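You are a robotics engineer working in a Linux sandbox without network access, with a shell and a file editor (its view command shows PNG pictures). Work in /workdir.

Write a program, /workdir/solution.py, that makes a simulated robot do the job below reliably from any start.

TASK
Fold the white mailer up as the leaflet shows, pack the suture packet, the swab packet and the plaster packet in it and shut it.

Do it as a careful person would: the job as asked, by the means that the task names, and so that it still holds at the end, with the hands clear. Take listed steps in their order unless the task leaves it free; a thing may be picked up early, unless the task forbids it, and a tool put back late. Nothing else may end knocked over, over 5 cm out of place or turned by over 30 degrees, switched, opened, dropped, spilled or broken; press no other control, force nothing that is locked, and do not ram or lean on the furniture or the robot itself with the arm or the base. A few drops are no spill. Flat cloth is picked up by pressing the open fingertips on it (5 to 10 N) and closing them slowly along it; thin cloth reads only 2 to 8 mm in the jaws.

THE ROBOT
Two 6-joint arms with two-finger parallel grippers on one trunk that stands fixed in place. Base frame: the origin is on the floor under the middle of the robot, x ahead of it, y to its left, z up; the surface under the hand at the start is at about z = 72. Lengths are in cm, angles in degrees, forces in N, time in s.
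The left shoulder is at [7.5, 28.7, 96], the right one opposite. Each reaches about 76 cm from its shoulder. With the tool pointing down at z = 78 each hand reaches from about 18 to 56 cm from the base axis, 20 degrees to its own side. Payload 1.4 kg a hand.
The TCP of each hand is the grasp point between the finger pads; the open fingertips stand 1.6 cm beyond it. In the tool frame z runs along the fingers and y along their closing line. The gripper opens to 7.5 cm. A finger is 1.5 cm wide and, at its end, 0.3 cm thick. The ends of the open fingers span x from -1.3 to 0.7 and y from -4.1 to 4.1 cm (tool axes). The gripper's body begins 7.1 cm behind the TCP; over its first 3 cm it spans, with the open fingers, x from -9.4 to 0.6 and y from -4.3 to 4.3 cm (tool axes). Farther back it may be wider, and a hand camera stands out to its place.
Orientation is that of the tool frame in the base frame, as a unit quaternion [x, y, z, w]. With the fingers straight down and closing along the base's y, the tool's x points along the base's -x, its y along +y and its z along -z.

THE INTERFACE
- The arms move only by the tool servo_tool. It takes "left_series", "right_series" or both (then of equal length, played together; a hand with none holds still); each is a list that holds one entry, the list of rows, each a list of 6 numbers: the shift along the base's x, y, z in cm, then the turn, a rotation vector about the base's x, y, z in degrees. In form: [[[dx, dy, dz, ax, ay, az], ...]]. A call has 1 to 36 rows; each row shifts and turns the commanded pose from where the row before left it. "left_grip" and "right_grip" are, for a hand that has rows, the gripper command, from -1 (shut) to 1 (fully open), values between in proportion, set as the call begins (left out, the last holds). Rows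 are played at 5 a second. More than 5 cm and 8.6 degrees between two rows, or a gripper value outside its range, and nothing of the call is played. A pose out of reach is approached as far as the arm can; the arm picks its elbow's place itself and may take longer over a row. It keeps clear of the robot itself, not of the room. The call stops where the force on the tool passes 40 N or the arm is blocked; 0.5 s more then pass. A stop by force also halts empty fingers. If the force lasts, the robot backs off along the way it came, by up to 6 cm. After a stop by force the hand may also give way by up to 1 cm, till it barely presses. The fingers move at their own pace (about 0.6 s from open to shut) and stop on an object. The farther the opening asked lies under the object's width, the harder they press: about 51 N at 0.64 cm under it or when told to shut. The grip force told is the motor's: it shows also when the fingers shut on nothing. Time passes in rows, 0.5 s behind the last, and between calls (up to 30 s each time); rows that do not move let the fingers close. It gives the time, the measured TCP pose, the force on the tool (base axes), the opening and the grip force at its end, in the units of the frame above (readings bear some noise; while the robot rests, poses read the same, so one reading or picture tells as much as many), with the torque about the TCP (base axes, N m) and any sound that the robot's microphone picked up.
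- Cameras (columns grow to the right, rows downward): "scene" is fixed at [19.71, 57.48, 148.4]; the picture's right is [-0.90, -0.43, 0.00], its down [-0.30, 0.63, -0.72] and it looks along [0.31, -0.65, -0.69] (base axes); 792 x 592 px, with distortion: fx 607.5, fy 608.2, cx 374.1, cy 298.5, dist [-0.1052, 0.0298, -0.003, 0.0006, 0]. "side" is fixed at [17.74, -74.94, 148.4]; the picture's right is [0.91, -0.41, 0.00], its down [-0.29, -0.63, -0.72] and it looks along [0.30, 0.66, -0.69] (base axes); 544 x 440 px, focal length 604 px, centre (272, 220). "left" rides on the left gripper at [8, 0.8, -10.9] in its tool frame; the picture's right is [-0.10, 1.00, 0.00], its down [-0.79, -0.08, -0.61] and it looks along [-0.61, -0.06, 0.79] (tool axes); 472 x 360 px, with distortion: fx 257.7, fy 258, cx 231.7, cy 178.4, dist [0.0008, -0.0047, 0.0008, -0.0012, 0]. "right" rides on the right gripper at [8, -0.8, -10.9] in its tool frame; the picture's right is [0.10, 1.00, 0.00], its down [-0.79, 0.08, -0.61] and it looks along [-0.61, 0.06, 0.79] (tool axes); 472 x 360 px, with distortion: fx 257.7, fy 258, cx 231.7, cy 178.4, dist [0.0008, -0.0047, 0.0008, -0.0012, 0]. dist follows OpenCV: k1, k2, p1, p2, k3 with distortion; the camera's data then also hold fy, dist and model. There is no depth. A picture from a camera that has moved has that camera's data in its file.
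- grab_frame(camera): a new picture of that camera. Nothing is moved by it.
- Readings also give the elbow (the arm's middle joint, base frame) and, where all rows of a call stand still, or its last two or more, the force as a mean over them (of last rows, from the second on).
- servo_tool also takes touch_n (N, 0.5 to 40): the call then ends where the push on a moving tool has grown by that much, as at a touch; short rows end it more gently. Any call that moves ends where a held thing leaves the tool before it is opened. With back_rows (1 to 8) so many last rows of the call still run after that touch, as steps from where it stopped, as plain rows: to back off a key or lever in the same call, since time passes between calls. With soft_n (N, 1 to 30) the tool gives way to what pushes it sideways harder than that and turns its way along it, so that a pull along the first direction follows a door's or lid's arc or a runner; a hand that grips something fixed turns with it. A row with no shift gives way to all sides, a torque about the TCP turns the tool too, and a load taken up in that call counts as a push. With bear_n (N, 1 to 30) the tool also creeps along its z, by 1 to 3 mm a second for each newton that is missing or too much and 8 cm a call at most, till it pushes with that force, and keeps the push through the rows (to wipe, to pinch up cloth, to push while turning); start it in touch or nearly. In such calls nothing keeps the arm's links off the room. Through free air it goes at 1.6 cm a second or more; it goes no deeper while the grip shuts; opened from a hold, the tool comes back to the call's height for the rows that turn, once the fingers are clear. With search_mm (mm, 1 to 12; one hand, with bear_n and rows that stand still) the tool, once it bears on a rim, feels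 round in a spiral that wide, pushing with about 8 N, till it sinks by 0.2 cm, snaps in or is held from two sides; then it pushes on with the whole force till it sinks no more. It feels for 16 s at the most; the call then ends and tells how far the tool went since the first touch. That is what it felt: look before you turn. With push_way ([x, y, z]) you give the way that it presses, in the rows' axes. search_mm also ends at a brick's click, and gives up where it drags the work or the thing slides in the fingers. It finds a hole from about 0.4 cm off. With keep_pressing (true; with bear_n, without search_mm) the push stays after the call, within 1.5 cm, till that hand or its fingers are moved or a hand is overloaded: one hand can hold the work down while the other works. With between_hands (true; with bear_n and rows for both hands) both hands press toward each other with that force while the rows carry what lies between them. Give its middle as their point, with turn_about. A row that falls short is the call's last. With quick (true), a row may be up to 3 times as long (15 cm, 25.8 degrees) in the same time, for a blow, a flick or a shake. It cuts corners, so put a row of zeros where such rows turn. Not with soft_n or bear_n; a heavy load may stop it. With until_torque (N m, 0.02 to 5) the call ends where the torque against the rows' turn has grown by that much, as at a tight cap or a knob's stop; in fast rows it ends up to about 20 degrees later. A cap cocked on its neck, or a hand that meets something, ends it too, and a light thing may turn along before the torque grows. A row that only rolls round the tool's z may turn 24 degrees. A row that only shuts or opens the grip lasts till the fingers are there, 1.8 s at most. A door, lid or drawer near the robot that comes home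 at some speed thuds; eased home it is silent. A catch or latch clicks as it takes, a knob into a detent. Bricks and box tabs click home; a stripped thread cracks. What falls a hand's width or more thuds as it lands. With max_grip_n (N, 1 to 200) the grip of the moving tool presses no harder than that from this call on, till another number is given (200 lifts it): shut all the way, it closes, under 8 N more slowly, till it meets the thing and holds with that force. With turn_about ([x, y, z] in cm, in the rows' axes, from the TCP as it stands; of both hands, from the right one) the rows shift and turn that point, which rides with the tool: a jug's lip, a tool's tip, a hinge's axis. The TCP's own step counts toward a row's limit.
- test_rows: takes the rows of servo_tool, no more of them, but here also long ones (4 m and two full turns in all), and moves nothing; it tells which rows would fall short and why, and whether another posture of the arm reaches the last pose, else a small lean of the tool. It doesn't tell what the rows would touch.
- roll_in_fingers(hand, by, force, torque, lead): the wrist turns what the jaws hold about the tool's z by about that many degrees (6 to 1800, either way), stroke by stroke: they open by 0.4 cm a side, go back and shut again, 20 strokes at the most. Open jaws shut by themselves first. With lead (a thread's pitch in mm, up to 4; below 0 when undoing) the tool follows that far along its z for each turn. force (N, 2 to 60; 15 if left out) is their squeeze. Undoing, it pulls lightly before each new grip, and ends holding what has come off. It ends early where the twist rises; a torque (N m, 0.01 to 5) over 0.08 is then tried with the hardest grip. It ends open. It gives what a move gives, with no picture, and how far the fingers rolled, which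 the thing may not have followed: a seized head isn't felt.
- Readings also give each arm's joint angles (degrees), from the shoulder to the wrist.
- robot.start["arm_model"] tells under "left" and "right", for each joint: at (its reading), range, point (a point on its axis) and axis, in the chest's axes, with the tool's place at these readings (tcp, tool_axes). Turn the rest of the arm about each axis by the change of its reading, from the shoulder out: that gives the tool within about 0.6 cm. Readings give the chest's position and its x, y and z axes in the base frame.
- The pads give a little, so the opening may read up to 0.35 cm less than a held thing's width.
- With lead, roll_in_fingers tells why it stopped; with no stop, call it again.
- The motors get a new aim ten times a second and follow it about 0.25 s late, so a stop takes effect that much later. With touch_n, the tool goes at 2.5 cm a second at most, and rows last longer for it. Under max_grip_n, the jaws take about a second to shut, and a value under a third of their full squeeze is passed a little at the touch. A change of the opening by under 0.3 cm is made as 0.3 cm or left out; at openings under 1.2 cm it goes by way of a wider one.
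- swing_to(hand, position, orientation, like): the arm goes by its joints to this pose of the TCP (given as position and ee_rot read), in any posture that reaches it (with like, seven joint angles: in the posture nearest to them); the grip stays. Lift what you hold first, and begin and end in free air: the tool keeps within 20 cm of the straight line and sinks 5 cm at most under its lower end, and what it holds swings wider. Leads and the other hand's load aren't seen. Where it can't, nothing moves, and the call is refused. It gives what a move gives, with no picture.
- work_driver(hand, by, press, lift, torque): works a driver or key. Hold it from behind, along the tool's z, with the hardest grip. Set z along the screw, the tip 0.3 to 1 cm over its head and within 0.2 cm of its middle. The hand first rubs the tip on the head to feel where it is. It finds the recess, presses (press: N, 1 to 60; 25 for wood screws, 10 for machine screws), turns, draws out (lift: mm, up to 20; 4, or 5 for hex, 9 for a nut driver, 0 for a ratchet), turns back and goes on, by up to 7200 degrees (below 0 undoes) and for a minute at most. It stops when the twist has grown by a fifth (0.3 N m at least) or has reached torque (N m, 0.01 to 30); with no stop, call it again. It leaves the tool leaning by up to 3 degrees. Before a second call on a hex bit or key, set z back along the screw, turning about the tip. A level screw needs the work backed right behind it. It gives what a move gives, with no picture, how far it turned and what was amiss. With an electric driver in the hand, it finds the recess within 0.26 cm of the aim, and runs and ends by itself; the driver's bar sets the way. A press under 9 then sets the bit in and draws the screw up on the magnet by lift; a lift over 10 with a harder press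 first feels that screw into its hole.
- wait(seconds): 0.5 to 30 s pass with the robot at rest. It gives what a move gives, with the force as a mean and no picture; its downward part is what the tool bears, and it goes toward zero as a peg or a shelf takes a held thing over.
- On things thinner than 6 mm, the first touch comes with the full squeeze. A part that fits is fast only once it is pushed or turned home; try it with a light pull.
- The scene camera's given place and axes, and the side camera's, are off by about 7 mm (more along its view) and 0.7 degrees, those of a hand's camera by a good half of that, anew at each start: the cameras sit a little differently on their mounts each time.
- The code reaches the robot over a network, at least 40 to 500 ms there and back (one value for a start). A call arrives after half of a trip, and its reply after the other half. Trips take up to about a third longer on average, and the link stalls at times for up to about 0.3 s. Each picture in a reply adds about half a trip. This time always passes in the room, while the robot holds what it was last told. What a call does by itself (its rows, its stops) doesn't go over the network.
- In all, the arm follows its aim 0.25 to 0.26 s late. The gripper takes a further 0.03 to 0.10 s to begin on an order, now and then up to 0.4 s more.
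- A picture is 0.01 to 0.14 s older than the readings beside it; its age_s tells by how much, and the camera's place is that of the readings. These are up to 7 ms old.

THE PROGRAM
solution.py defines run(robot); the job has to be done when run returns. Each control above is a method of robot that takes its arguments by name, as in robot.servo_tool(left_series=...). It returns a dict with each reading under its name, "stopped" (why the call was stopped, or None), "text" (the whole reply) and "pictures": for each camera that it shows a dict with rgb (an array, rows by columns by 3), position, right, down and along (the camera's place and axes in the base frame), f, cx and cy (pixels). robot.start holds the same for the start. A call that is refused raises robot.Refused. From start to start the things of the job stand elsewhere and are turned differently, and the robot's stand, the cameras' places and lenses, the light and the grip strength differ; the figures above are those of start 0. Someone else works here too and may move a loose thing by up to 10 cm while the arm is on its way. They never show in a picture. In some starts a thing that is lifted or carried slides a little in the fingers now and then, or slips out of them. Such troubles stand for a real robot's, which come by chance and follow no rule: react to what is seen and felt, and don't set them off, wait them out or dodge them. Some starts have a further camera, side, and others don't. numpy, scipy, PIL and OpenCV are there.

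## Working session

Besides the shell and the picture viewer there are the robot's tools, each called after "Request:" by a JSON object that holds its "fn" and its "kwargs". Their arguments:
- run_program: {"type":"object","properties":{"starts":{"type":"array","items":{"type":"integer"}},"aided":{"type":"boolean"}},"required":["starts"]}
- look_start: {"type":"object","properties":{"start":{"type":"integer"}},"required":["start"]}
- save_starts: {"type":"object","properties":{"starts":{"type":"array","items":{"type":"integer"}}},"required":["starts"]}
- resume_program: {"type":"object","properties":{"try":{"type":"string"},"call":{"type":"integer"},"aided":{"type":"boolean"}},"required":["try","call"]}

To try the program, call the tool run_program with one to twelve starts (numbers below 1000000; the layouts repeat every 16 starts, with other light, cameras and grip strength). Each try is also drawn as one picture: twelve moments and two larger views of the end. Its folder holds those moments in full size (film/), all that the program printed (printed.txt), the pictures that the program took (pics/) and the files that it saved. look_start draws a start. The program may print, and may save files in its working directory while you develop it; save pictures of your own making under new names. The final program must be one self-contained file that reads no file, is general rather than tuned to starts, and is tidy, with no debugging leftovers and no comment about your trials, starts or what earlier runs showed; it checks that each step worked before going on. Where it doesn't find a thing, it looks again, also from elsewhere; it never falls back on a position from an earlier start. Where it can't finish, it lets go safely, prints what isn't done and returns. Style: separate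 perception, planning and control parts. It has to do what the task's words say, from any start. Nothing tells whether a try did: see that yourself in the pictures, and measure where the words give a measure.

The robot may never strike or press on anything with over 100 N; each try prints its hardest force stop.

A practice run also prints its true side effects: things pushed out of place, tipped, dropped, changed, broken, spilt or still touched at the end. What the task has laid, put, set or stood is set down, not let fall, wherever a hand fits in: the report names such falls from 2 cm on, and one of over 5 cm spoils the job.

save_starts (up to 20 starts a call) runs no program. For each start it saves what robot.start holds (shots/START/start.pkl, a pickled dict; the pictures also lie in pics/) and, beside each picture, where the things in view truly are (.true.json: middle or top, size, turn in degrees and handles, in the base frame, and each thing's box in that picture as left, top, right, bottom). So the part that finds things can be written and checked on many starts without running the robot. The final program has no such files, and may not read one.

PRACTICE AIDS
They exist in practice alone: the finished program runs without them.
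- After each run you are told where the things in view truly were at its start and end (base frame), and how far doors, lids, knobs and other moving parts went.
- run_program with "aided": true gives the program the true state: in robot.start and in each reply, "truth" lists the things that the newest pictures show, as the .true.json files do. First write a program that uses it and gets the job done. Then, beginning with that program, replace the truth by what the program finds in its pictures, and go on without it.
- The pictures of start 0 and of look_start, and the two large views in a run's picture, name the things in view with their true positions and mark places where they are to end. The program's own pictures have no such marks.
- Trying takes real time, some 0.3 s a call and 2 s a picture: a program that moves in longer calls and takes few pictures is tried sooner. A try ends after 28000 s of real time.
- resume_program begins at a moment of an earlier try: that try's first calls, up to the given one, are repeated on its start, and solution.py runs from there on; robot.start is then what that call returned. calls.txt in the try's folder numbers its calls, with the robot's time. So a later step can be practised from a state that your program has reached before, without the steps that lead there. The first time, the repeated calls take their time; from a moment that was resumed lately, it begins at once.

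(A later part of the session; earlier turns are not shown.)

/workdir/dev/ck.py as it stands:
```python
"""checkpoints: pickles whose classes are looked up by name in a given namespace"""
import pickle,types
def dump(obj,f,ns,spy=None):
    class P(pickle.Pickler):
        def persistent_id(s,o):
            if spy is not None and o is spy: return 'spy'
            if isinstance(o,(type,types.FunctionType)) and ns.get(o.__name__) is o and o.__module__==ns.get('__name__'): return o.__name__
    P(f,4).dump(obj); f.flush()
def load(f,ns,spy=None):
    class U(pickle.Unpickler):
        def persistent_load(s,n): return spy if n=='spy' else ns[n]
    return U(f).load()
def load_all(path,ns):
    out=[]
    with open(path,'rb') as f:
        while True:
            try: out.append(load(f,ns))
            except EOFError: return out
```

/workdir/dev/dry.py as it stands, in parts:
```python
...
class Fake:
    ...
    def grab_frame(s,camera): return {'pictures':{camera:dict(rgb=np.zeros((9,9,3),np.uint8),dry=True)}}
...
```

```bash
cd /workdir; cat src/50_ctl.py; cat tmp/l1.py; cat dev/e8.py
```

```text
# ======================================================================================
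# Control
# ======================================================================================

class Hand:
    """Turns waypoints into poses to command, feeding friction, sag and the wanted push forward."""

    def __init__(self, start, side):
        self.side, self.name = side, SIDE_NAME[side]
        self.arm = Arm(start, side)
        self.read(start)
        self.forget_plan()
        self.command = self.read_pose

    def read(self, reply):
        self.joints = np.array(reply[f"{self.name}_joint angles"])[JOINTS]
        self.read_pose = (np.array(reply[f"{self.name}_position"]),
                          Rotation.from_quat(reply[f"{self.name}_ee_rot"]).as_matrix())
        self.opening = reply[f"{self.name}_opening"]
        self.squeeze = reply[f"{self.name}_grasp_force"]

    def forget_plan(self):
        """Starts afresh from the readings."""
        self.planned, self.moving, self.push, self.load = self.joints, np.zeros(6), np.zeros(3), np.zeros(6)

    def pose(self):
        return self.arm.true_pose(self.joints - FLEX * self.load, self.moving)

    def point(self, at=TIP):
        tcp, turn = self.pose()
        return tcp + turn @ at

    def eased(self, goal, most):
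        """The waypoint with no more push than keeps the command so near. One farther off passes for a blocked arm."""
        q = self.joints_for(goal.point, goal.turn, goal.at, self.planned, self.arm.home)
        give = COMPLIANCE * self.arm.torques(q, goal.point, goal.push)
        distance = np.linalg.norm(self.arm.pose(q + give)[0] - self.arm.pose(q)[0])
        return replace(goal, push=goal.push * most / max(distance, most))

    def command_for(self, q, at=TIP, push=np.zeros(3)):
        self.moving = np.clip(self.moving + 4 * (q - self.planned) / FRICTION_LAG, -1, 1)
        self.planned, self.push = q, push
        tcp, tool = self.arm.pose(q)
        self.load = self.arm.torques(q, tcp + tool @ at, push)
        aim = q + (FRICTION_LAG + BACKLASH) * self.moving - SAG * self.arm.weight_torques(q) + COMPLIANCE * self.load
        return self.arm.pose(np.clip(aim, self.arm.limits[0] + 0.5, self.arm.limits[1] - 0.5))

    def joints_for(self, point, turn, at, *seeds):
        for near in seeds or [self.planned]:
            q = self.arm.readings_for(point, turn, near, at)
            if q is not None:
                return q
        self.forget_plan()
        raise Trouble(f"the {self.name} hand can't reach {np.round(point)}")

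    def commands_through(self, waypoints):
        commands = []
        for goal in waypoints:
            tcp, turn = self.arm.true_pose(self.planned, 0)
            point, push = tcp + turn @ goal.at, self.push
            twist = rotvec_of(goal.turn @ turn.T)
            count = int(max(np.linalg.norm(goal.point - point) / goal.pace,
                            np.linalg.norm(twist) / min(7.5, 4 * goal.pace),
                            np.linalg.norm(goal.push - push) / 6)) + 1
            for share in np.arange(1, count + 1) / count:
                q = self.joints_for(point + share * (goal.point - point), rotation(twist * share) @ turn, goal.at)
                commands.append(self.command_for(q, goal.at, push + share * (goal.push - push)))
        return commands

    def commands_by_joints(self, goal):
        """The way to a waypoint along a straight line in the joints' angles."""
        first, last = self.planned, self.joints_for(goal.point, goal.turn, goal.at, self.planned, self.arm.home)
        count = int((np.abs(last - first) / [4, 4, 5, 6, 6, 8]).max()) + 1
        way = [self.arm.clear_of_trunk(first + share * (last - first)) for share in np.arange(1, count) / count]
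        return [self.command_for(q) for q in [*way, last]]

    def step_to(self, command):
        step = np.r_[command[0] - self.command[0], rotvec_of(command[1] @ self.command[1].T)]
        self.command = command
        return step

    def take_back(self, steps_not_played):
        for step in steps_not_played[::-1]:
            self.command = self.command[0] - step[:3], rotation(-step[3:]) @ self.command[1]
        self.forget_plan()

    def trim(self, gain=0.6):
        """In free air: makes up for the distance between the planned pose and the one read."""
        wanted, wanted_turn = self.arm.pose(self.planned + BACKLASH * self.moving)
        position, turn = self.arm.pose(self.joints)
        self.command = (self.command[0] + gain * (position - wanted),
                        rotation(gain * rotvec_of(turn @ wanted_turn.T)) @ self.command[1])


class Crew:
    """The two hands and the cameras."""

    def __init__(self, robot):
        self.robot = robot
        self.hands = {side: Hand(robot.start, side) for side in (LEFT, RIGHT)}
        self.fixed_cameras = [name for name in ("scene", "side") if name in robot.start["pictures"]]
        self.fixed_poses = {}       # of these cameras, as measured
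        self.clicks = 0

    def send(self, hands, rows, **options):
        """Plays one call. Tells the row in which it ended because something slipped from the fingers, if it did."""
        series = {f"{hand.name}_series": [rows[:, index].tolist()] for index, hand in enumerate(hands)}
        try:
            reply = self.robot.servo_tool(**series, **options)
        except self.robot.Refused as refusal:
            for index, hand in enumerate(hands):
                hand.take_back(rows[:, index])
            raise Trouble(str(refusal)) from refusal
        pressed_at = {side: hand.read_pose[0] for side, hand in self.hands.items()
                      if hand not in hands and hand.push.any()}
        self.take(reply)
        if stop := reply["stopped"]:
            slipped = re.search(r"row (\d+).*left the tool", stop)
            pressing = {side: [self.hands[side].command] for side, point in pressed_at.items()
                        if np.linalg.norm(self.hands[side].read_pose[0] - point) < 2}
            for side, hand in self.hands.items():    # a stop takes both hands' commands back to where they are
                hand.command = hand.read_pose
                if side not in pressing and not slipped:
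                    hand.forget_plan()
            self.play(pressing, rest=0)
            if not slipped:
                raise FellShort(stop)
            return int(slipped[1])
        if short := next((text for key, text in reply.items() if "out of reach" in key), None):
            last = max(map(int, re.findall(r"row (\d+)", str(short))), default=len(rows))
            for index, hand in enumerate(hands):
                hand.take_back(rows[last:, index])
            raise FellShort(f"a hand fell short in {short}")
        return None

    def take(self, reply):
        for hand in self.hands.values():
            hand.read(reply)
        self.clicks += str(reply.get("heard")).count("click")

    def play(self, commands, openings=None, rest=1, **options):
        """Plays commands ({side: poses}) together, with the grippers set to `openings` ({side: cm})."""
        openings = openings or {}
        hands = [self.hands[side] for side in {*commands, *openings}]
        own = [commands.get(hand.side) or [hand.command] for hand in hands]
        count = max(map(len, own), default=0) + rest
        queue = [[poses[min(index, len(poses) - 1)] for poses in own] for index in range(count)]
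        for side, opening in openings.items():
            options[f"{SIDE_NAME[side]}_grip"] = float(np.clip(2 * opening / OPEN - 1, -1, 1))
        while queue:
            rows, taken = [], []
            while queue and len(rows) < 30:
                step = np.array([hand.step_to(pose) for hand, pose in zip(hands, queue[0])])
                parts = int((np.linalg.norm(step.reshape(-1, 2, 3), axis=2) / [4.9, 8.5]).max()) + 1
                rows += [step / parts] * parts
                taken += [None] * (parts - 1) + [queue.pop(0)]
            if slipped_in := self.send(hands, np.array(rows), **options):
                queue[:0] = filter(None, taken[slipped_in - 1:])

    def follow(self, *waypoints, openings=None, **options):
        """Leads each hand through its own waypoints, both at once."""
        sides = {goal.side for goal in waypoints}
        self.play({side: self.hands[side].commands_through([goal for goal in waypoints if goal.side == side])
                   for side in sides}, openings, **options)

    def approach(self, *waypoints, **options):
        """Follows waypoints through free air and trims what is left over at the last."""
        self.follow(*waypoints, **options)
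        for side in {goal.side for goal in waypoints}:
            self.hands[side].trim()

    def swing(self, *waypoints, openings=None):
        """Takes each hand through its waypoints by the joints, in free air."""
        commands = {}
        for goal in waypoints:
            commands.setdefault(goal.side, []).extend(self.hands[goal.side].commands_by_joints(goal))
        self.play(commands, openings, rest=2)
        for side in commands:
            self.hands[side].trim(0.4)

    def grip(self, side, opening, force=200, rest=4):
        self.play({}, {side: opening}, rest=rest, max_grip_n=force)
        return self.hands[side].opening

    def look(self, camera):
        """A view from a fixed camera (by name) or from a hand's (by side)."""
        name = SIDE_NAME.get(camera, camera)
        view = View(self.robot.grab_frame(camera=name)["pictures"][name])
        if camera in self.hands:
            hand = self.hands[camera]
            view.read_pose, view.joints, view.moving = hand.read_pose, hand.joints, hand.moving
            view.hide(hand_shapes(hand.opening) @ hand.read_pose[1].T + hand.read_pose[0])
            view.position, view.axes = hand.arm.true_camera(view)
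        elif camera in self.fixed_poses:
            view.position, view.axes = self.fixed_poses[camera]
        return view


import re,glob,sys
for run in sorted(sum([glob.glob(f'/workdir/runs/{a}_*') for a in sys.argv[1:]],[])):
    st={}; out=[]; pin=''; w=''
    for l in open(run+'/log.txt'):
        if not re.match(r'\d+ t\d+',l): continue
        st.update({k:int(v) for k,v in re.findall(r'(\w+)=(-?\d+)',l)})
        b=re.search(r'box (\S+) (\S+) (\S+)( T\d+)?',l)
        m=re.search(r'\| ([lr]) \[ *(\S+) +(\S+) +([-\d.]+) *\] F\[ *(\S+) +(\S+) +(-?\d+)\] op([\d.]+)',l)
        if 'follow<pin_side_wall' in l and not out: pin=f"pin v{m[3]} z{m[4]} F{m[5]},{m[6]},{m[7]} y{b[3]}{b[4] or ''}"; w=f"w{st.get('Lwing')}/{st.get('Rwing')}"
        if 'follow<lower_lid' in l: out.append(f"{st.get('lid')}/{st.get('tuck')}y{b[3]}{(b[4] or '').strip()}")
    print(run[-3:],w,pin,*out[:8],len(out))
import time
_track=track_mailer
def track_mailer(views,before,stirred):
    t=time.process_time(); fit=_track(views,before,stirred); track_mailer.last=f'{len(views)}v {time.process_time()-t:.1f}s {fit.share:.2f}/{fit.expected.sum():.0f}'; return fit
_survey=Job.survey
OVERRIDE=False
def _checked_survey(self,*sides):
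    spy=self.crew.robot; lost=None
    try: _survey(self,*sides)
    except Trouble as e: lost=e
    if not spy.truth or getattr(spy.job,'frame',None) is None:
        spy.say(spy.n,'SEEN',track_mailer.last,self.mailer.pose,*[f'{short(n)}={v:.0f}' for n,v in self.mailer.folds.items() if abs(v)>3],'LOST' if lost else '')
        if lost: raise lost
        return
    T,M,ages=spy.true_mailer(),self.mailer,spy.ages(); d=(M.origin-T.origin)@about_z(T.yaw); dy=wrapped(M.yaw-T.yaw)
    far=SIDE_NAME[-sides[0]] if len(sides)==1 else '#'
    err={n:whole_fold(M,n)-whole_fold(T,n) for n in FLAPS if ages[n]<len(sides) and not n.startswith(far)}
    wrong=[n for n,e in err.items() if abs(e)>15]; off=np.linalg.norm(d)>.9 or abs(dy)>3.5
    spy.say(spy.n,'SEEN',track_mailer.last,f'd {d[0]:.2f} {d[1]:.2f} {dy:.1f}',*[f'{short(n)}{whole_fold(T,n):.0f}{e:+.0f}' for n,e in err.items() if abs(e)>3.5],'WRONG' if wrong or off else '','LOST' if lost else '')
    if OVERRIDE and (wrong or off or lost):
        self.mailer=replace(T,folds={n:T.folds[n] if ages[n]<len(sides) else M.folds[n] for n in CREASES}); self.stirred={}
    elif lost: raise lost
Job.survey=_checked_survey
_take=Crew.take
def _timed_take(self,reply):
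    if reply.get('t',0)>2000 and not getattr(self,'late',0): self.late=1; raise GiveUp('dev time limit')
    return _take(self,reply)
Crew.take=_timed_take
```

```bash
cd /workdir; cat src/10_model.py; ls runs | tail -30; python3 tmp/l1.py 072 074 2>&1 | tail -40
```

```text
# ======================================================================================
# The mailer: panels joined by creases
# ======================================================================================

CARD = 0.3
HALF_DEPTH, HALF_WIDTH, HEIGHT = 5.4, 9.32, 6.32
FRONT, BACK, LID, TUCK = "front wall", "back wall", "lid", "tuck flap"


@dataclass
class Panel:
    parent: str
    crease: tuple       # a point (u, v) of the crease that joins it to its parent, on the flat blank
    axis: tuple         # direction (u, v) about which it folds up
    outline: list       # convex outline on the flat blank


def rectangle(u0, u1, v0, v1):
    return [(u0, v0), (u1, v0), (u1, v1), (u0, v1)]


def part(side, name):
    return f"{SIDE_NAME[side]} {name}"


def make_panels():
    tuck = [(22.2, 7.9), (25.9, 7.85), (26.9, 7.55), (27.6, 6.85), (27.9, 5.85)]
    ear = [(5.85, 9.0), (5.85, 13.7), (6.2, 14.1), (9.95, 14.1), (11.35, 11.7), (11.4, 9.0)]
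    wing = [(11.9, 8.25), (12.6, 10.3), (14.2, 12.3), (16.4, 13.75), (19.6, 13.75), (21.45, 8.25)]
    panels = {
        "floor": Panel("", (0, 0), (0, 0), rectangle(-5.4, 5.4, -9.32, 9.32)),
        "front wall": Panel("floor", (-5.4, 0), (0, 1), rectangle(-11.7, -5.4, -9.1, 9.1)),
        "back wall": Panel("floor", (5.4, 0), (0, -1), rectangle(5.4, 11.72, -9.1, 9.1)),
        "lid": Panel("back wall", (11.72, 0), (0, -1), rectangle(11.72, 22.2, -8.35, 8.35)),
        "tuck flap": Panel("lid", (22.2, 0), (0, -1), [(u, -v) for u, v in tuck] + tuck[::-1]),
    }
    for side in (LEFT, RIGHT):
        for name, parent, crease, outline in (
                ("front ear", "front wall", 9.0, [(-u, v) for u, v in ear]),
                ("back ear", "back wall", 9.0, ear),
                ("outer wall", "floor", 9.32, rectangle(-5.52, 5.52, 9.32, 15.64)),
                ("wall top", part(side, "outer wall"), 15.64, rectangle(-5.15, 5.15, 15.64, 16.3)),
                ("inner wall", part(side, "wall top"), 16.3,
                 [(-5.15, 16.3), (5.15, 16.3), (4.85, 22.5), (-4.85, 22.5)]),
                ("lid wing", "lid", 8.25, wing)):
            panels[part(side, name)] = Panel(parent, (0, side * crease), (side, 0),
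                                             [(u, side * v) for u, v in outline])
    for panel in panels.values():
        outline = np.array(panel.outline, float)
        turns_left = cv2.contourArea(np.float32(outline), oriented=True) > 0
        panel.outline = outline if turns_left else outline[::-1]
    return panels


PANELS = make_panels()
CREASES = [name for name in PANELS if name != "floor"]


@dataclass
class Mailer:
    """Where the mailer lies and how far each crease is folded."""
    x: float
    y: float
    yaw: float
    folds: dict = field(default_factory=lambda: dict.fromkeys(CREASES, 0.0))

    @property
    def origin(self):
        return np.array([self.x, self.y, TABLE_Z])

    @property
    def pose(self):
        return np.array([self.x, self.y, self.yaw])

    def moved_to(self, x, y, yaw):
        return replace(self, x=x, y=y, yaw=yaw)

    def bend(self, side):
        """How far a side's inner wall is turned against its outer wall."""
        return self.folds[part(side, "wall top")] + self.folds[part(side, "inner wall")]

    def is_locked(self, side):
        """A side wall that isn't locked springs back much farther than this."""
        return self.folds[part(side, "outer wall")] > 75

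    def fixed_folds(self):
        """The folds that locked side walls hold square."""
        names = ("front ear", "back ear", "outer wall", "wall top", "inner wall")
        return {part(side, name): 90.0 for side in SIDES if self.is_locked(side) for name in names}

    def with_folds(self, folds):
        return replace(self, folds={**self.folds, **folds})

    def panel_frames(self):
        """For each panel, the turn and shift that take it from the flat blank to where it is."""
        frames = {"floor": (about_z(self.yaw), self.origin)}
        for name in CREASES:
            panel = PANELS[name]
            turn = rotation(np.array([*panel.axis, 0]) * self.folds[name])
            pivot = np.array([*panel.crease, CARD / 2])
            parent_turn, parent_shift = frames[panel.parent]
            frames[name] = parent_turn @ turn, parent_turn @ (pivot - turn @ pivot) + parent_shift
        return frames

    def corners(self):
        """The corners of each panel, in the base frame."""
        return [np.c_[PANELS[name].outline, np.zeros(len(PANELS[name].outline))] @ turn.T + shift
                for name, (turn, shift) in self.panel_frames().items()]


PACKET_HEIGHT = 1.6


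@dataclass
class Packet:
    name: str
    length: float
    width: float
    hue: float          # of its carton, in degrees
    x: float = 0.0
    y: float = 0.0
    yaw: float = 0.0    # of its length
    level: float = 0.0  # of its underside, above the table

    def corners(self, margin=0.0):
        half = self.length / 2 + margin, self.width / 2 + margin
        return np.array([(u, v, self.level + z) for z in (0, PACKET_HEIGHT) for u, v in rectangle(
            -half[0], half[0], -half[1], half[1])]) @ about_z(self.yaw).T + [self.x, self.y, TABLE_Z]


PACKETS = (Packet("suture packet", 9.5, 4.8, 54), Packet("swab packet", 7.0, 5.4, 215),
           Packet("plaster packet", 8.5, 4.2, 357))


071_start161
071_start162
071_start163
072_start164
072_start165
072_start166
072_start167
072_start168
072_start169
072_start170
072_start171
072_start172
072_start173
072_start174
072_start175
073_start176
073_start177
073_start178
073_start179
073_start180
073_start181
073_start182
073_start183
073_start184
073_start185
073_start186
073_start187
074_start176
074_start181
074_start183
164 w93/92 pin v8.7 z6.7 F3,-6,-20 y-4 24/104y-4 33/110y-4 33/117y-4 36/124y-4 42/130y-4 48/130y-4 67/127y-4 67/127y-4 10
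165 w93/93 pin v8.6 z6.5 F3,-3,-18 y-1 24/106y-1 33/111y-1 33/119y-1 36/127y-1 43/130y-1 60/128y-1 69/128y-1 69/128y-1 10
166 w93/92 pin v8.6 z6.7 F1,-4,-17 y-2 23/107y-2 31/112y-2 37/115y-2 39/122y-2 46/127y-2 56/127y-2 72/123y-2 72/123y-2 10
167 w93/93 pin v8.6 z6.7 F3,-5,-18 y-1 27/101y-1 32/108y-1 39/112y-1 42/118y-1 49/122y-1 55/122y-1 67/122y-1 72/122y-1 10
168 w93/93 pin v8.6 z6.9 F5,-5,-20 y-1 25/102y-1 32/109y-1 37/116y-1 37/122y-1 44/130y-1 50/130y-1 64/130y-1 64/130y-1 10
169 w93/93 pin v8.8 z6.6 F3,-5,-19 y-0 22/102y-0 31/108y-0 37/114y-0 40/121y-0 47/126y-0 53/126y-0 66/126y-0 66/126y-0 10
170 w93/93 pin v8.6 z6.7 F4,-3,-19 y-2 26/101y-2 34/107y-2 34/116y-2 34/126y-2 40/130y-2 51/130y-2 67/128y-2 67/128y-2 10
171 w93/92 pin v8.6 z6.7 F2,-3,-16 y-5 25/102y-5 31/109y-5 37/115y-5 37/122y-5 44/127y-5 50/127y-5 68/127y-5 68/127y-5 10
172 w93/93 pin v8.5 z6.7 F1,-2,-17 y0 23/105y0 31/111y0 31/118y0 31/130y0 38/130y0 61/127y0 68/127y0 68/127y0 10
173 w93/93 pin v8.7 z6.6 F3,-3,-18 y-2 26/100y-2 33/106y-2 37/113y-2 37/122y-2 44/127y-2 51/127y-2 67/127y-2 67/127y-2 10
174 w93/93 pin v8.8 z6.7 F2,-3,-17 y-2 25/104y-2 32/111y-2 32/117y-2 36/125y-2 44/128y-2 58/126y-2 70/124y-2 70/124y-2 10
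175 w93/93 pin v8.8 z6.6 F3,-4,-18 y-0 27/103y-0 32/110y-0 39/113y-0 39/128y-0 43/128y-0 56/128y-0 69/125y-0 69/125y-0 10
176 w92/93 pin v8.5 z6.8 F3,-5,-20 y-3 24/102y-3 33/108y-3 37/116y-3 37/122y-3 40/131y-2 46/131y-2 64/131y-2 64/131y-2 12
181 w93/92 pin v8.9 z6.6 F3,-3,-18 y-3 24/104y-3 33/110y-3 38/115y-3 41/120y-3 48/126y-3 54/126y-3 64/132y-3 64/132y-3 10
183 w92/92 pin v8.6 z6.7 F6,-6,-18 y-2 25/101y-2 30/108y-2 35/113y-2 38/120y-2 44/127y-2 51/127y-2 71/123y-2 71/123y-2 10
```

```bash
cd /workdir; ls runs/073_start176; ls runs/073_start176/film; cat runs/073_start176/printed.txt | head -30; awk 'NR>=470 && NR<=560' runs/073_start176/calls.txt | cut -c1-260
```

```text
calls.txt
film
film.png
pics
printed.txt
solution.py
00_0s.png
01_51s.png
02_95s.png
03_138s.png
04_225s.png
05_353s.png
06_549s.png
07_721s.png
08_890s.png
09_1046s.png
10_1287s.png
11_1568s.png
folding a wing in: a hand fell short in row 1 (row 1: the arm can't take that pose from this posture; short by 0.0 cm and 3.0 degrees)
shutting the lid: the lid does not come down
shutting the lid: the lid does not come down
laying the mailer straight: the front wall is not between the fingers
laying the mailer straight: the front wall is not between the fingers
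laying the mailer straight: the front wall is not between the fingers
laying the mailer straight: the front wall is not between the fingers
laying the mailer straight: the front wall is not between the fingers
laying the mailer straight: no hand reaches the front wall
laying the mailer straight: no hand reaches the front wall
laying the mailer straight: no hand reaches the front wall
laying the mailer straight: no hand reaches the front wall
laying the mailer straight: no hand reaches the front wall
laying the mailer straight: no hand reaches the front wall
laying the mailer straight: no hand reaches the front wall
laying the mailer straight: no hand reaches the front wall
laying the mailer straight: no hand reaches the front wall
laying the mailer straight: no hand reaches the front wall
laying the mailer straight: no hand reaches the front wall
laying the mailer straight: no hand reaches the front wall
laying the mailer straight: no hand reaches the front wall
laying the mailer straight: no hand reaches the front wall
laying the mailer straight: no hand reaches the front wall
laying the mailer straight: no hand reaches the front wall
laying the mailer straight: no hand reaches the front wall
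laying the mailer straight: no hand reaches the front wall
laying the mailer straight: no hand reaches the front wall
Not done: laying the mailer straight, and what comes after it.
470 1188.3 s servo_tool
471 1189.5 s servo_tool
472 1190.5 s servo_tool
473 1194.2 s servo_tool
474 1196.1 s servo_tool
475 1197.3 s servo_tool
476 1198.2 s servo_tool
477 1199.7 s servo_tool
478 1201.1 s servo_tool
479 1203.1 s servo_tool
480 1204.5 s servo_tool
481 1205.6 s servo_tool
482 1206.8 s servo_tool
483 1208.3 s servo_tool
484 1209.7 s servo_tool
485 1210.8 s servo_tool
486 1212.6 s servo_tool
487 1213.7 s servo_tool
488 1214.9 s servo_tool
489 1216.4 s servo_tool
490 1218.2 s servo_tool
491 1219.3 s servo_tool
492 1222.6 s servo_tool
493 1224.1 s servo_tool
494 1225.5 s servo_tool
495 1226.6 s servo_tool
496 1229.1 s servo_tool
497 1232.9 s servo_tool
498 1234.2 s servo_tool
499 1235.5 s servo_tool
500 1235.8 s grab_frame
501 1236.1 s grab_frame
502 1241.1 s servo_tool
503 1243.5 s servo_tool
504 1246.3 s servo_tool
505 1248.5 s servo_tool
506 1250.8 s servo_tool
507 1254.6 s servo_tool
508 1256.1 s servo_tool
509 1257.7 s servo_tool
510 1259.8 s servo_tool
511 1262.0 s servo_tool
512 1263.4 s servo_tool
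513 1264.5 s servo_tool
514 1265.9 s servo_tool
515 1267.0 s servo_tool
516 1268.2 s servo_tool
517 1269.7 s servo_tool
518 1271.0 s servo_tool
519 1272.2 s servo_tool
520 1274.0 s servo_tool
521 1275.1 s servo_tool
522 1276.2 s servo_tool
523 1277.6 s servo_tool
524 1279.3 s servo_tool
525 1280.7 s servo_tool
526 1283.6 s servo_tool
527 1285.7 s servo_tool
528 1287.3 s servo_tool
529 1288.5 s servo_tool
530 1291.0 s servo_tool
531 1295.0 s servo_tool
532 1296.3 s servo_tool
533 1297.7 s servo_tool
534 1297.9 s grab_frame
535 1298.3 s grab_frame
536 1311.6 s servo_tool
537 1314.3 s servo_tool
538 1316.7 s servo_tool
539 1320.2 s servo_tool
540 1321.4 s servo_tool
541 1323.3 s servo_tool
542 1325.0 s servo_tool
543 1329.4 s servo_tool
544 1332.6 s servo_tool
545 1332.8 s grab_frame
546 1333.2 s grab_frame
547 1345.8 s servo_tool
548 1349.4 s servo_tool
549 1351.8 s servo_tool
550 1355.4 s servo_tool
551 1356.5 s servo_tool
552 1358.2 s servo_tool
553 1359.8 s servo_tool
554 1363.4 s servo_tool
555 1366.3 s servo_tool
556 1366.6 s grab_frame
557 1366.9 s grab_frame
558 1379.7 s servo_tool
559 1381.8 s servo_tool
560 1384.2 s servo_tool
```

```bash
cd /workdir; cat build.py; ls dev; cat dev/hooks.py 2>/dev/null | head -150
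```

```text
"""python3 build.py [experiment.py]: solution.py from src/ (with the dev hooks and an experiment if given)."""
import glob,sys
s=''.join(open(f).read().rstrip('\n')+'\n\n\n' for f in sorted(glob.glob('/workdir/src/[0-9]*.py'))).rstrip('\n')+'\n'
if len(sys.argv)>1: s+=open('/workdir/dev/hooks.py').read()+'\n'+open(sys.argv[1]).read()
open('/workdir/solution.py','w').write(s)
__pycache__
cal_extract.py
cal_fit.py
ck.py
dry.py
e1.py
e2.py
e3.py
e4.py
e5.py
e6.py
e7.py
e8.py
e9.py
exp.txt
flatfit.py
gen_cal.py
gen_guard.py
geo.py
hist.py
hooks.py
hooks_old.py
kin.py
kinbot.py
lg.sh
lib.py
load.py
mos.py
peek.py
probe.py
rect.py
resume.txt
rows.py
seg.sh
sim.py
st.sh
tape.py
views.py
vw.py

# ---------------------------------------------------------------- development hooks
import sys,os,inspect,copy; sys.path.insert(0,'/workdir/dev')
import ck
np.set_printoptions(precision=1,suppress=True,linewidth=200)
def short(n): return n.replace('white mailer ','').replace('right ','R').replace('left ','L').replace(' wall','').replace('wall ','').replace('front ear','fe').replace('back ear','be').replace('lid wing','wing').replace(' flap','').replace('outer','out').replace('inner','in')
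_rtj=Hand.command_for
def _spy_rtj(self,q,at=TIP,push=np.zeros(3)): self.at=at; return _rtj(self,q,at,push)
Hand.command_for=_spy_rtj
_look=Crew.look
def _spy_look(self,camera):
    v=_look(self,camera); s=self.robot
    if isinstance(s,Spy):
        w=copy.copy(v); w.rgb=cv2.imencode('.png',np.ascontiguousarray(v.rgb))[1]; w.grey=w.blocked=None; w.hidden=np.packbits(v.hidden>0)
        ck.dump((s.n,camera,w,s.true_mailer() if s.truth else None,s.job.mailer,{k:t for k,t in s.truth.items() if 'packet' in k},dict(s.job.stirred),inspect.stack(0)[2 if '<' in inspect.stack(0)[1].function else 1].function,s.ages()),s.views,globals())
    return v
Crew.look=_spy_look
class Spy:
    def __init__(s,robot):
        s.robot=robot; s.Refused=robot.Refused; s.start=robot.start; s.n=0; s.log=open('log.txt','w'); s.views=open('views.pkl','wb'); s.truth={}; s.shown={}; s.job=None
        s.skip_to=None; s.stop_at='#'; s.resumed=robot.start.get('t',1)>0; s.note(s.start)
        if s.resumed:
            run,n,s.skip_to,s.stop_at=open('/workdir/dev/resume.txt').read().split(); s.n=int(n)
            s.old,s.truth,s.start,s.extra=ck.load(open(f'/workdir/runs/{run}/ck_{n}.pkl','rb'),globals(),s)
    def mark(s,label='',extra=None):
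        ck.dump((s.job,s.truth,dict(s.start,pictures={}),extra),open(f'ck_{s.n}.pkl','wb'),globals(),s); s.say(s.n,'MARK',label)
    def note(s,r):
        for t in r.get('truth') or []: s.truth[t['name']]=dict(t,n=s.n)
    def ages(s): return {n:s.n-s.truth.get('white mailer '+n,{'n':-999})['n'] for n in CREASES}
    def true_mailer(s):
        m=s.truth['white mailer']; f=dict(s.job.mailer.folds) if s.job.mailer else dict.fromkeys(CREASES,0.)
        f.update({n:s.truth['white mailer '+n]['now'] for n in CREASES if 'white mailer '+n in s.truth})
        M=Mailer(*m['centre'][:2],wrapped(m['yaw']+90),f)
        if getattr(s.job,'frame',None) is not None: a,b=s.job.frame; M=M.moved_to(*(b.origin+about_z(b.yaw-a.yaw)@(M.origin-a.origin))[:2],wrapped(M.yaw+b.yaw-a.yaw))
        return M
    def say(s,*a): print(*a,file=s.log,flush=True)
    def __getattr__(s,name):
        def call(**a):
            s.n+=1; r=getattr(s.robot,name)(**a); s.note(r); who=[f.function for f in inspect.stack(0)[1:7] if f.function not in('send','play','take','<listcomp>','run','_spy_look')][:2]; txt=''
            if 'white mailer' in s.truth:
                m=s.true_mailer(); ch={n:v for n,v in m.folds.items() if abs(v-s.shown.get(n,0))>2}; s.shown.update(ch); tilt=s.truth['white mailer']['tilt']
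                txt=f"box {m.x:.1f} {m.y:.1f} {m.yaw:.0f}{' T%d'%tilt if tilt>1 else ''} | "+' '.join(f'{short(n)}={v:.0f}' for n,v in ch.items())
            else: m=s.job.mailer
            for side,h in s.job.crew.hands.items():
                if h.name+'_series' in a and m is not None:
                    h.read(r); P=Place(m,side)
                    at=getattr(h,'at',TIP); at=at if abs(at[1])<.01 else np.array([at[0],np.sign(at[1])*h.opening/2,at[2]])
                    txt+=f" | {h.name[0]} {P.local(h.point(at))} F{np.round(P.axes.T@-np.array(r[h.name+'_wrist_force'])).astype(int)} op{h.opening:.1f}"+(f" g{h.squeeze:.0f}" if h.squeeze>1 and h.opening>.05 else '')
            s.say(f"{s.n} t{r.get('t',0):.0f} {'<'.join(who)}",txt,*[f'{k}:{v}' for k,v in r.items() if not k.startswith(('left_','right_','chest','left joints','right joints','stopped in')) and k not in('text','t','truth','pictures','taken') and v]); return r
        return call
def dev_job(robot):
    spy=Spy(robot); job=spy.job=Job(spy)
    if spy.resumed:
        crew=job.crew; job.__dict__.update(spy.old.__dict__); crew.__dict__.update(job.crew.__dict__); job.crew=crew
    return spy,job

_achieve=Job.achieve
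def _spy_achieve(self,what,done,step,*a,tries=4):
    spy=self.crew.robot
    if spy.skip_to and spy.skip_to not in what: return
    spy.skip_to=None
    if spy.stop_at in what: raise GiveUp('dev stop')
    def logged(*a):
        if 'straight' not in what or True: spy.mark(what)
        try: step(*a)
        except Trouble as e: spy.say(spy.n,'TROUBLE',e); raise
    _achieve(self,what,done,logged,*a,tries=tries)
Job.achieve=_spy_achieve
_bear=Job.get_bearings
def _spy_bear(self):
    _bear(self); spy=self.crew.robot
    if spy.truth:
        t=spy.true_mailer(); self.frame=t,self.mailer
        spy.say(spy.n,'BEARINGS off',self.mailer.pose-t.pose,'station',self.station,list(self.crew.fixed_poses),*[f"{k[:3]} {np.hypot(p.x-spy.truth[k]['centre'][0],p.y-spy.truth[k]['centre'][1]):.1f}" for k,p in self.packets.items() if k in spy.truth])
    for h in self.crew.hands.values(): spy.say('cal',h.arm.errors)
Job.get_bearings=_spy_bear
def run(robot):
    spy,job=dev_job(robot)
    try: job.do(); print('DONE')
    except GiveUp as e: print('GAVE UP',e)
    spy.mark('end')
    with suppress(Trouble): job.crew.swing(*map(parked,SIDES),openings=dict.fromkeys(SIDES,OPEN))
    job.crew.look('scene')
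```

```bash
cd /workdir; for r in 074_start176 072_start168 071_start155; do echo $r; grep -n "pin_side_wall\|lower_lid\|press_lid" runs/$r/log.txt | tail -22 | cut -c1-200; done; grep -n "grab_frame" runs/073_start183/calls.txt | tail -40 | tr '\n' ' '; ls runs/073_start183/film; cat runs/073_start183/printed.txt | head
```

```text
074_start176
531:472 t1167 swing<pin_side_wall box 42.1 -0.0 -3 |  | r [ 1.4 15.5 11. ] F[ 0 -1 -2] op1.2
533:474 t1172 follow<pin_side_wall box 42.1 -0.0 -3 | Rtop=85 Rin=95 | r [0.9 8.6 6.8] F[  4  -4 -19] op1.3 g10
556:496 t1227 swing<pin_side_wall box 42.5 1.2 -3 |  | r [ 1.3 15.4 11. ] F[-1  0 -1] op1.2
558:498 t1232 follow<pin_side_wall box 42.5 1.2 -3 | Rtop=94 | r [0.8 8.5 6.8] F[  3  -5 -20] op1.3 g15
559:499 t1234 swing<lower_lid box 42.5 1.3 -3 |  | l [ 1.5  9.9 21. ] F[ 5 -1  0] op5.8
561:501 t1240 follow<lower_lid box 42.5 1.3 -3 | lid=24 tuck=102 | l [-2.3 -1.4 13.8] F[ 1  0 -4] op5.8
562:502 t1242 follow<lower_lid box 42.5 1.3 -3 | lid=33 tuck=108 | l [-3.  -1.4 12.3] F[ 1  0 -5] op5.4
563:503 t1243 follow<lower_lid box 42.5 1.3 -3 | lid=37 tuck=116 | l [-3.2 -1.4 11.4] F[-2  1 -4] op5.0
564:504 t1244 follow<lower_lid box 42.5 1.3 -3 | tuck=122 | l [-3.1 -1.5 10.6] F[-2  1 -4] op4.6 g1
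565:505 t1247 follow<lower_lid box 42.5 1.3 -2 | lid=40 tuck=131 | l [-2.8 -1.5  9.6] F[-2  1 -2] op4.4 g2
566:506 t1248 follow<lower_lid box 42.5 1.3 -2 | lid=46 | l [-3.2 -1.6  8.7] F[-2  1 -4] op4.4 g3
567:507 t1250 follow<lower_lid box 42.5 1.3 -2 | lid=64 | l [-3.5 -1.6  7.5] F[ 1 -1 -3] op4.4 g3 stopped:stopped in row 2 (left hand): the held thing left the tool; the commanded pose is now the meas
568:508 t1251 follow<lower_lid box 42.5 1.3 -2 |  | r [0.6 8.7 6.7] F[  4  -5 -18] op1.3 g15
569:509 t1253 follow<lower_lid box 42.5 1.3 -2 |  | l [-3.7 -1.6  7.3] F[ 0 -1 -8] op4.5 g4
570:510 t1254 follow<lower_lid box 42.5 1.3 -2 |  | l [-3.7 -1.7  7.3] F[ 1 -2 -8] op4.5 g4
571:511 t1255 follow<lower_lid box 42.5 1.3 -2 | lid=69 tuck=114 | l [ 0.4 -1.5  8.1] F[-5  2 -2] op5.4 g3
572:512 t1258 follow<lower_lid box 42.5 1.3 -2 | lid=80 tuck=98 | l [ 0.4 -1.2  7.2] F[ 1 -1 -4] op7.0 g1
578:518 t1270 follow<press_lid_home box 42.0 1.6 -1 | lid=91 tuck=88 | l [ 0.2 -1.4  6.2] F[  0  -3 -15] op7.0
579:519 t1273 follow<press_lid_home box 42.0 1.6 -1 |  | l [-0.  -1.8 16.5] F[-1  0  2] op7.0
072_start168
559:496 t1275 swing<pin_side_wall box 42.0 -0.5 -0 |  | r [ 0.9 15.5 11. ] F[-1 -1 -2] op1.2
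561:498 t1280 follow<pin_side_wall box 42.0 -0.5 -0 | Rtop=88 Rin=92 | r [0.8 8.7 6.9] F[  3  -6 -19] op1.3 g6
583:519 t1335 swing<pin_side_wall box 42.2 -0.1 -1 |  | r [ 1.5 15.5 11.1] F[ 0  0 -2] op1.2
585:521 t1340 follow<pin_side_wall box 42.2 -0.1 -1 | Rtop=94 Rin=86 | r [1.1 8.6 6.9] F[  5  -5 -20] op1.3 g6
586:522 t1342 swing<lower_lid box 42.3 -0.1 -1 |  | l [ 1.4  9.9 20.9] F[ 5 -2  1] op5.8
588:524 t1349 follow<lower_lid box 42.3 -0.1 -1 | lid=25 tuck=102 | l [-2.3 -1.5 13.8] F[ 1  0 -5] op5.8
589:525 t1350 follow<lower_lid box 42.3 -0.1 -1 | lid=32 tuck=109 | l [-2.8 -1.4 12.4] F[ 1 -1 -6] op5.4
590:526 t1352 follow<lower_lid box 42.3 -0.1 -1 | lid=37 tuck=116 | l [-3.  -1.4 11.3] F[-3  2 -3] op5.1
591:527 t1353 follow<lower_lid box 42.3 -0.1 -1 | tuck=122 | l [-3.  -1.5 10.6] F[-2  0 -4] op4.7 g1
592:528 t1355 follow<lower_lid box 42.3 -0.1 -1 | lid=44 tuck=130 | l [-2.9 -1.6  9.6] F[-3  1 -4] op4.3 g1
593:529 t1357 follow<lower_lid box 42.3 -0.1 -1 | lid=50 | l [-3.2 -1.6  8.7] F[-1  0 -6] op4.3 g3
594:530 t1358 follow<lower_lid box 42.3 -0.1 -1 | lid=64 | l [-3.7 -1.7  7.5] F[  1  -2 -10] op4.3 g6
595:531 t1359 follow<lower_lid box 42.3 -0.1 -1 |  | l [-3.7 -1.7  7.5] F[  1  -2 -10] op4.3 g5
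596:532 t1361 follow<lower_lid box 42.3 -0.1 -1 | lid=70 tuck=113 | l [ 0.6 -1.6  8.2] F[-5  2 -3] op5.5 g4
597:533 t1363 follow<lower_lid box 42.3 -0.1 -1 | lid=75 tuck=101 | l [ 0.9 -1.4  7.5] F[ 2 -2 -4] op7.0 g1
603:539 t1376 follow<press_lid_home box 41.8 0.2 2 | lid=91 tuck=88 | l [ 0.7 -1.5  6.4] F[ -1  -1 -17] op7.0
604:540 t1379 follow<press_lid_home box 41.7 0.2 2 |  | l [ 0.5 -1.9 16.6] F[0 1 2] op7.0
071_start155
536:476 t1222 swing<pin_side_wall box 42.1 -2.0 0 |  | r [ 1.1 15.3 11.2] F[ 0  0 -2] op1.2 stops so far:1
538:478 t1227 follow<pin_side_wall box 42.1 -1.9 0 | Rtop=87 Rin=93 | r [0.6 8.9 6.9] F[  4  -4 -20] op1.4 g6 stops so far:1
560:499 t1280 swing<pin_side_wall box 42.2 -1.9 -1 |  | r [ 1.6 15.4 11.2] F[ 0 -1 -3] op1.2 stops so far:1
562:501 t1285 follow<pin_side_wall box 42.2 -1.8 -1 | Rtop=94 Rin=86 | r [0.7 8.6 6.8] F[  5  -5 -23] op1.3 g6 stops so far:1
563:502 t1288 swing<lower_lid box 42.2 -1.8 -1 |  | l [ 1.9  9.9 21.1] F[ 5 -1  1] op5.8 stops so far:1
565:504 t1294 follow<lower_lid box 42.2 -1.8 -1 | lid=22 tuck=102 | l [-2.  -1.5 14. ] F[ 1  0 -4] op5.8 stops so far:1
566:505 t1295 follow<lower_lid box 42.2 -1.8 -1 | lid=30 tuck=111 | l [-2.5 -1.5 12.4] F[-1  0 -4] op5.4 stops so far:1
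567:506 t1297 follow<lower_lid box 42.2 -1.8 -1 | lid=34 tuck=116 | l [-2.9 -1.5 11.4] F[-3  2 -4] op5.0 stops so far:1
568:507 t1298 follow<lower_lid box 42.2 -1.8 0 | lid=31 tuck=130 | l [-2.1 -1.5 10.8] F[-2  2 -4] op4.4 g1 stops so far:1
569:508 t1300 follow<lower_lid box 42.1 -1.8 0 | lid=38 | l [-2.3 -1.6  9.7] F[ 0 -1 -4] op4.4 g2 stopped:stopped in row 4 (left hand): the held thing left the tool; the commanded pose is now the meas
570:509 t1302 follow<lower_lid box 42.1 -1.8 0 | tuck=132 | r [0.7 8.5 6.8] F[  2  -6 -21] op1.3 g6 stops so far:1
571:510 t1302 follow<lower_lid box 42.2 -1.8 0 |  | l [-2.5 -1.6  9.7] F[-5  1 -5] op4.4 g3 stops so far:1
572:511 t1304 follow<lower_lid box 42.2 -1.8 0 | lid=62 tuck=126 | l [-3.9 -1.5  7.8] F[-5  2 -4] op4.4 g3 stops so far:1
573:512 t1305 follow<lower_lid box 42.2 -1.8 0 | lid=69 | l [-4.2 -1.5  7.2] F[ 0 -1 -8] op4.5 g5 stops so far:1
574:513 t1306 follow<lower_lid box 42.2 -1.8 0 |  | l [-4.2 -1.6  7.2] F[-1 -1 -9] op4.5 g5 stops so far:1
575:514 t1307 follow<lower_lid box 42.2 -1.8 0 | lid=74 tuck=110 | l [ 0.3 -1.5  7.9] F[-6  3 -1] op5.4 g4 stops so far:1
576:515 t1310 follow<lower_lid box 42.1 -1.8 0 | lid=76 tuck=100 | l [ 1.  -1.4  7.5] F[ 0 -1 -3] op7.1 g2 stops so far:1
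582:521 t1322 follow<press_lid_home box 41.3 -1.4 0 | lid=91 tuck=88 | l [ 0.7 -1.4  6.4] F[ -1  -2 -15] op7.0 stops so far:1
583:522 t1325 follow<press_lid_home box 41.2 -1.3 0 |  | l [ 0.6 -2.  16.4] F[1 0 2] op7.0 stops so far:1
589:589 1405.6 s grab_frame 590:590 1405.8 s grab_frame 599:599 1441.6 s grab_frame 600:600 1441.8 s grab_frame 602:602 1452.8 s grab_frame 603:603 1453.1 s grab_frame 612:612 1470.6 s grab_frame 613:613 1470.8 s grab_frame 615:615 1480.0 s grab_frame 616:616 1480.2 s grab_frame 618:618 1482.4 s grab_frame 619:619 1482.7 s grab_frame 621:621 1484.9 s grab_frame 622:622 1485.1 s grab_frame 624:624 1487.4 s grab_frame 625:625 1487.6 s grab_frame 627:627 1489.9 s grab_frame 628:628 1490.1 s grab_frame 630:630 1492.3 s grab_frame 631:631 1492.6 s grab_frame 633:633 1494.8 s grab_frame 634:634 1495.0 s grab_frame 636:636 1497.2 s grab_frame 637:637 1497.4 s grab_frame 639:639 1499.6 s grab_frame 640:640 1499.8 s grab_frame 642:642 1502.0 s grab_frame 643:643 1502.3 s grab_frame 645:645 1504.4 s grab_frame 646:646 1504.7 s grab_frame 648:648 1506.9 s grab_frame 649:649 1507.1 s grab_frame 651:651 1509.2 s grab_frame 652:652 1509.5 s grab_frame 654:654 1511.6 s grab_frame 655:655 1511.9 s grab_frame 657:657 1514.0 s grab_frame 658:658 1514.3 s grab_frame 660:660 1516.6 s grab_frame 661:661 1516.8 s grab_frame 00_0s.png
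01_47s.png
02_90s.png
03_142s.png
04_234s.png
05_369s.png
06_518s.png
07_678s.png
08_843s.png
09_1044s.png
10_1287s.png
11_1522s.png
packing the suture packet: the suture packet is not in the fingers
shutting the lid: the lid does not come down
shutting the lid: the lid does not come down
laying the mailer straight: the front wall is not between the fingers
laying the mailer straight: the front wall is not between the fingers
laying the mailer straight: the front wall is not between the fingers
laying the mailer straight: the front wall is not between the fingers
laying the mailer straight: the front wall is not between the fingers
laying the mailer straight: the front wall is not between the fingers
laying the mailer straight: no hand reaches the front wall
```

View /workdir/runs/073_start176/film/10_1287s.png

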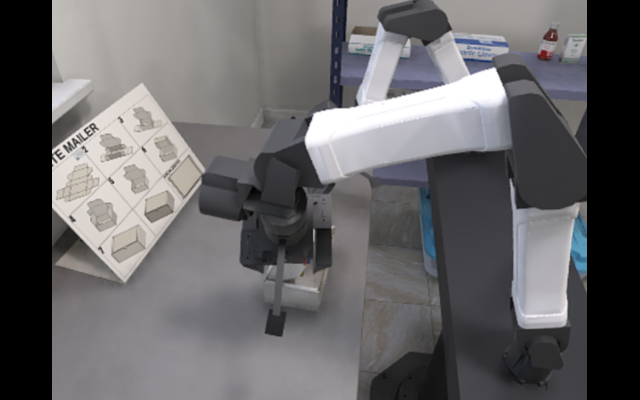

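```bash
cd /workdir; cat > solution.py <<'EOF'
import pickle
def run(robot):
    s=robot.start
    print({k:v for k,v in s.items() if k not in('pictures','truth','arm_model','text')})
    for cam in ('scene','side','left','right'):
        try: r=robot.grab_frame(camera=cam)
        except Exception as e: print(e); continue
        for t in r.get('truth') or []:
            print(cam,t['name'],{k:t[k] for k in t if k in('now','centre','yaw','tilt')})
    pickle.dump(dict(s,pictures={}),open('start.pkl','wb'))
EOF
```

```text
(no output)
```

Request:
{"fn": "resume_program", "kwargs": {"try": "073_start176", "call": 516, "aided": true}}

```text
start 176: the program ran to its end; ended at 1270 s after 4 calls; force stops 0; side effects: kit box lid is still touched; kit box flap is still touched; kit box right side is still touched; kit box right roll is still touched; picture: runs/075_start176/film.png
truly, at the start (base frame, cm): white mailer middle [43.9, -9.8, 72.1], turned -96.0 degrees; suture packet middle [37.3, 21.8, 72.8], turned -168.0 degrees; white mailer inside top [44.3, -9.9, 72.3], turned -96.0 degrees; swab packet middle [52.5, 19.5, 72.8], turned -168.0 degrees; plaster packet middle [55.4, -38.9, 72.8], turned -78.0 degrees; white mailer left front ear middle [36.9, 2.4, 72.1], turned to -0.0 degrees (shut 90.0, open 0.0); white mailer left inner wall middle [46.1, 9.5, 72.1], turned to 0.0 degrees (shut 90.0, open 0.0); white mailer left wall top middle [45.7, 6.1, 72.1], turned to 0.0 degrees (shut 90.0, open 0.0); white mailer right front ear middle [34.3, -20.2, 72.1], turned to -0.0 degrees (shut 90.0, open 0.0); white mailer front wall middle [35.5, -8.9, 72.1], turned to 0.0 degrees (shut 90.0, open 0.0); white mailer left outer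 wall middle [45.4, 2.6, 72.1], turned to -0.0 degrees (shut 90.0, open 0.0); white mailer right outer wall middle [42.5, -22.3, 72.1], turned to -0.0 degrees (shut 90.0, open 0.0); white mailer right wall top middle [42.1, -25.7, 72.1], turned to 0.0 degrees (shut 90.0, open 0.0); white mailer right inner wall middle [41.8, -29.1, 72.1], turned to 0.0 degrees (shut 90.0, open 0.0); white mailer left back ear middle [53.6, 0.5, 72.1], turned to 0.0 degrees (shut 90.0, open 0.0); white mailer right back ear middle [51.0, -22.1, 72.1], turned to 0.0 degrees (shut 90.0, open 0.0)
truly, at the end (base frame, cm): white mailer middle [42.7, -0.3, 72.1], turned -91.0 degrees; swab packet middle [43.8, -5.3, 74.7], turned 89.0 degrees; plaster packet middle [43.6, -4.6, 76.2], turned 89.0 degrees; white mailer right wall top middle [42.5, -9.3, 78.4], turned to 95.1 degrees (shut 90.0, open 0.0); white mailer tuck flap middle [39.9, -0.2, 82.0], turned to 130.7 degrees (shut 90.0, open 0.0); white mailer right lid wing middle [42.2, -8.4, 79.8], turned to 92.4 degrees (shut 90.0, open 0.0); white mailer lid middle [43.8, -0.3, 81.6], turned to 51.2 degrees (shut 90.0, open 0.0); white mailer right outer wall middle [42.5, -9.6, 75.3], turned to 89.6 degrees (shut 90.0, open 0.0); white mailer right inner wall middle [42.5, -9.0, 75.3], turned to 85.3 degrees (shut 90.0, open 0.0); white mailer right front ear middle [39.5, -9.2, 75.2], turned to 89.5 degrees (shut 90.0, open 0.0); white mailer front wall middle [37.3, -0.1, 75.3], turned to 89.5 degrees (shut 90.0, open 0.0); white mailer left lid wing middle [42.6, 7.8, 79.8], turned to 92.6 degrees (shut 90.0, open 0.0); white mailer back wall middle [48.1, -0.4, 75.3], turned to 91.2 degrees (shut 90.0, open 0.0); white mailer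 left wall top middle [42.9, 8.8, 78.5], turned to 81.4 degrees (shut 90.0, open 0.0); white mailer left inner wall middle [42.9, 8.4, 75.5], turned to 97.9 degrees (shut 90.0, open 0.0); white mailer left outer wall middle [42.9, 9.1, 75.3], turned to 89.6 degrees (shut 90.0, open 0.0)
truly, parts that move: white mailer left front ear turns from 90 (shut) to 0 (open) degrees: -0 at the start, -0 to 157.7 on the way, 89.5 at the end; white mailer left inner wall turns from 90 (shut) to 0 (open) degrees: 0 at the start, 0 to 101.3 on the way, 97.9 at the end; white mailer left wall top turns from 90 (shut) to 0 (open) degrees: 0 at the start, -5.4 to 98.2 on the way, 81.4 at the end; white mailer right front ear turns from 90 (shut) to 0 (open) degrees: -0 at the start, -0 to 163.8 on the way, 89.5 at the end; white mailer front wall turns from 90 (shut) to 0 (open) degrees: 0 at the start, 0 to 132.5 on the way, 89.5 at the end; white mailer left outer wall turns from 90 (shut) to 0 (open) degrees: -0 at the start, -1.7 to 90.4 on the way, 89.6 at the end; white mailer right outer wall turns from 90 (shut) to 0 (open) degrees: -0 at the start, -3.4 to 90.4 on the way, 89.6 at the end; white mailer right wall top turns from 90 (shut) to 0 (open) degrees: 0 at the start, -5.4 to 97.5 on the way, 95.1 at the end
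lid wing {'centre': [42.6, 7.8, 79.8], 'now': 92.6}
side white mailer back wall {'centre': [48.1, -0.4, 75.3], 'now': 91.2}
left white mailer {'centre': [42.7, -0.3, 72.1], 'yaw': -91.0, 'tilt': 0}
left suture packet {'centre': [44.6, -4.0, 73.1], 'yaw': 89.0, 'tilt': 0}
left white mailer inside {'yaw': -91.0}
left swab packet {'centre': [43.8, -5.3, 74.7], 'yaw': 89.0, 'tilt': 1}
left plaster packet {'centre': [43.6, -4.6, 76.2], 'yaw': 89.0, 'tilt': 1}
left white mailer right wall top {'centre': [42.5, -9.3, 78.4], 'now': 95.1}
left white mailer tuck flap {'centre': [39.9, -0.2, 82.0], 'now': 130.7}
left white mailer right lid wing {'centre': [42.2, -8.4, 79.8], 'now': 92.4}
left white mailer lid {'centre': [43.8, -0.3, 81.7], 'now': 51.2}
left white mailer right outer wall {'centre': [42.5, -9.6, 75.3], 'now': 89.6}
left white mailer right inner wall {'centre': [42.5, -9.0, 75.3], 'now': 85.3}
left white mailer right back ear {'centre': [45.5, -9.3, 75.1], 'now': 89.5}
left white mailer right front ear {'centre': [39.5, -9.2, 75.2], 'now': 89.5}
left white mailer front wall {'centre': [37.3, -0.1, 75.3], 'now': 89.5}
left white mailer left lid wing {'centre': [42.6, 7.8, 79.8], 'now': 92.6}
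left white mailer back wall {'centre': [48.1, -0.4, 75.3], 'now': 91.2}
right white mailer {'centre': [42.7, -0.3, 72.1], 'yaw': -91.0, 'tilt': 0}
right swab packet {'centre': [43.8, -5.3, 74.7], 'yaw': 89.0, 'tilt': 1}
right plaster packet {'centre': [43.6, -4.6, 76.2], 'yaw': 89.0, 'tilt': 1}
right white mailer right wall top {'centre': [42.5, -9.3, 78.4], 'now': 95.1}
right white mailer tuck flap {'centre': [39.9, -0.2, 82.0], 'now': 130.7}
right white mailer right lid wing {'centre': [42.2, -8.4, 79.8], 'now': 92.4}
right white mailer lid {'centre': [43.8, -0.3, 81.6], 'now': 51.2}
right white mailer right outer wall {'centre': [42.5, -9.6, 75.3], 'now': 89.6}
right white mailer right inner wall {'centre': [42.5, -9.0, 75.3], 'now': 85.3}
right white mailer right front ear {'centre': [39.5, -9.2, 75.2], 'now': 89.5}
right white mailer front wall {'centre': [37.3, -0.1, 75.3], 'now': 89.5}
right white mailer left lid wing {'centre': [42.6, 7.8, 79.8], 'now': 92.6}
right white mailer back wall {'centre': [48.1, -0.4, 75.3], 'now': 91.2}
right white mailer left wall top {'centre': [42.9, 8.8, 78.5], 'now': 81.4}
right white mailer left inner wall {'centre': [42.9, 8.4, 75.5], 'now': 97.9}
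right white mailer left outer wall {'centre': [42.9, 9.1, 75.3], 'now': 89.6}
```

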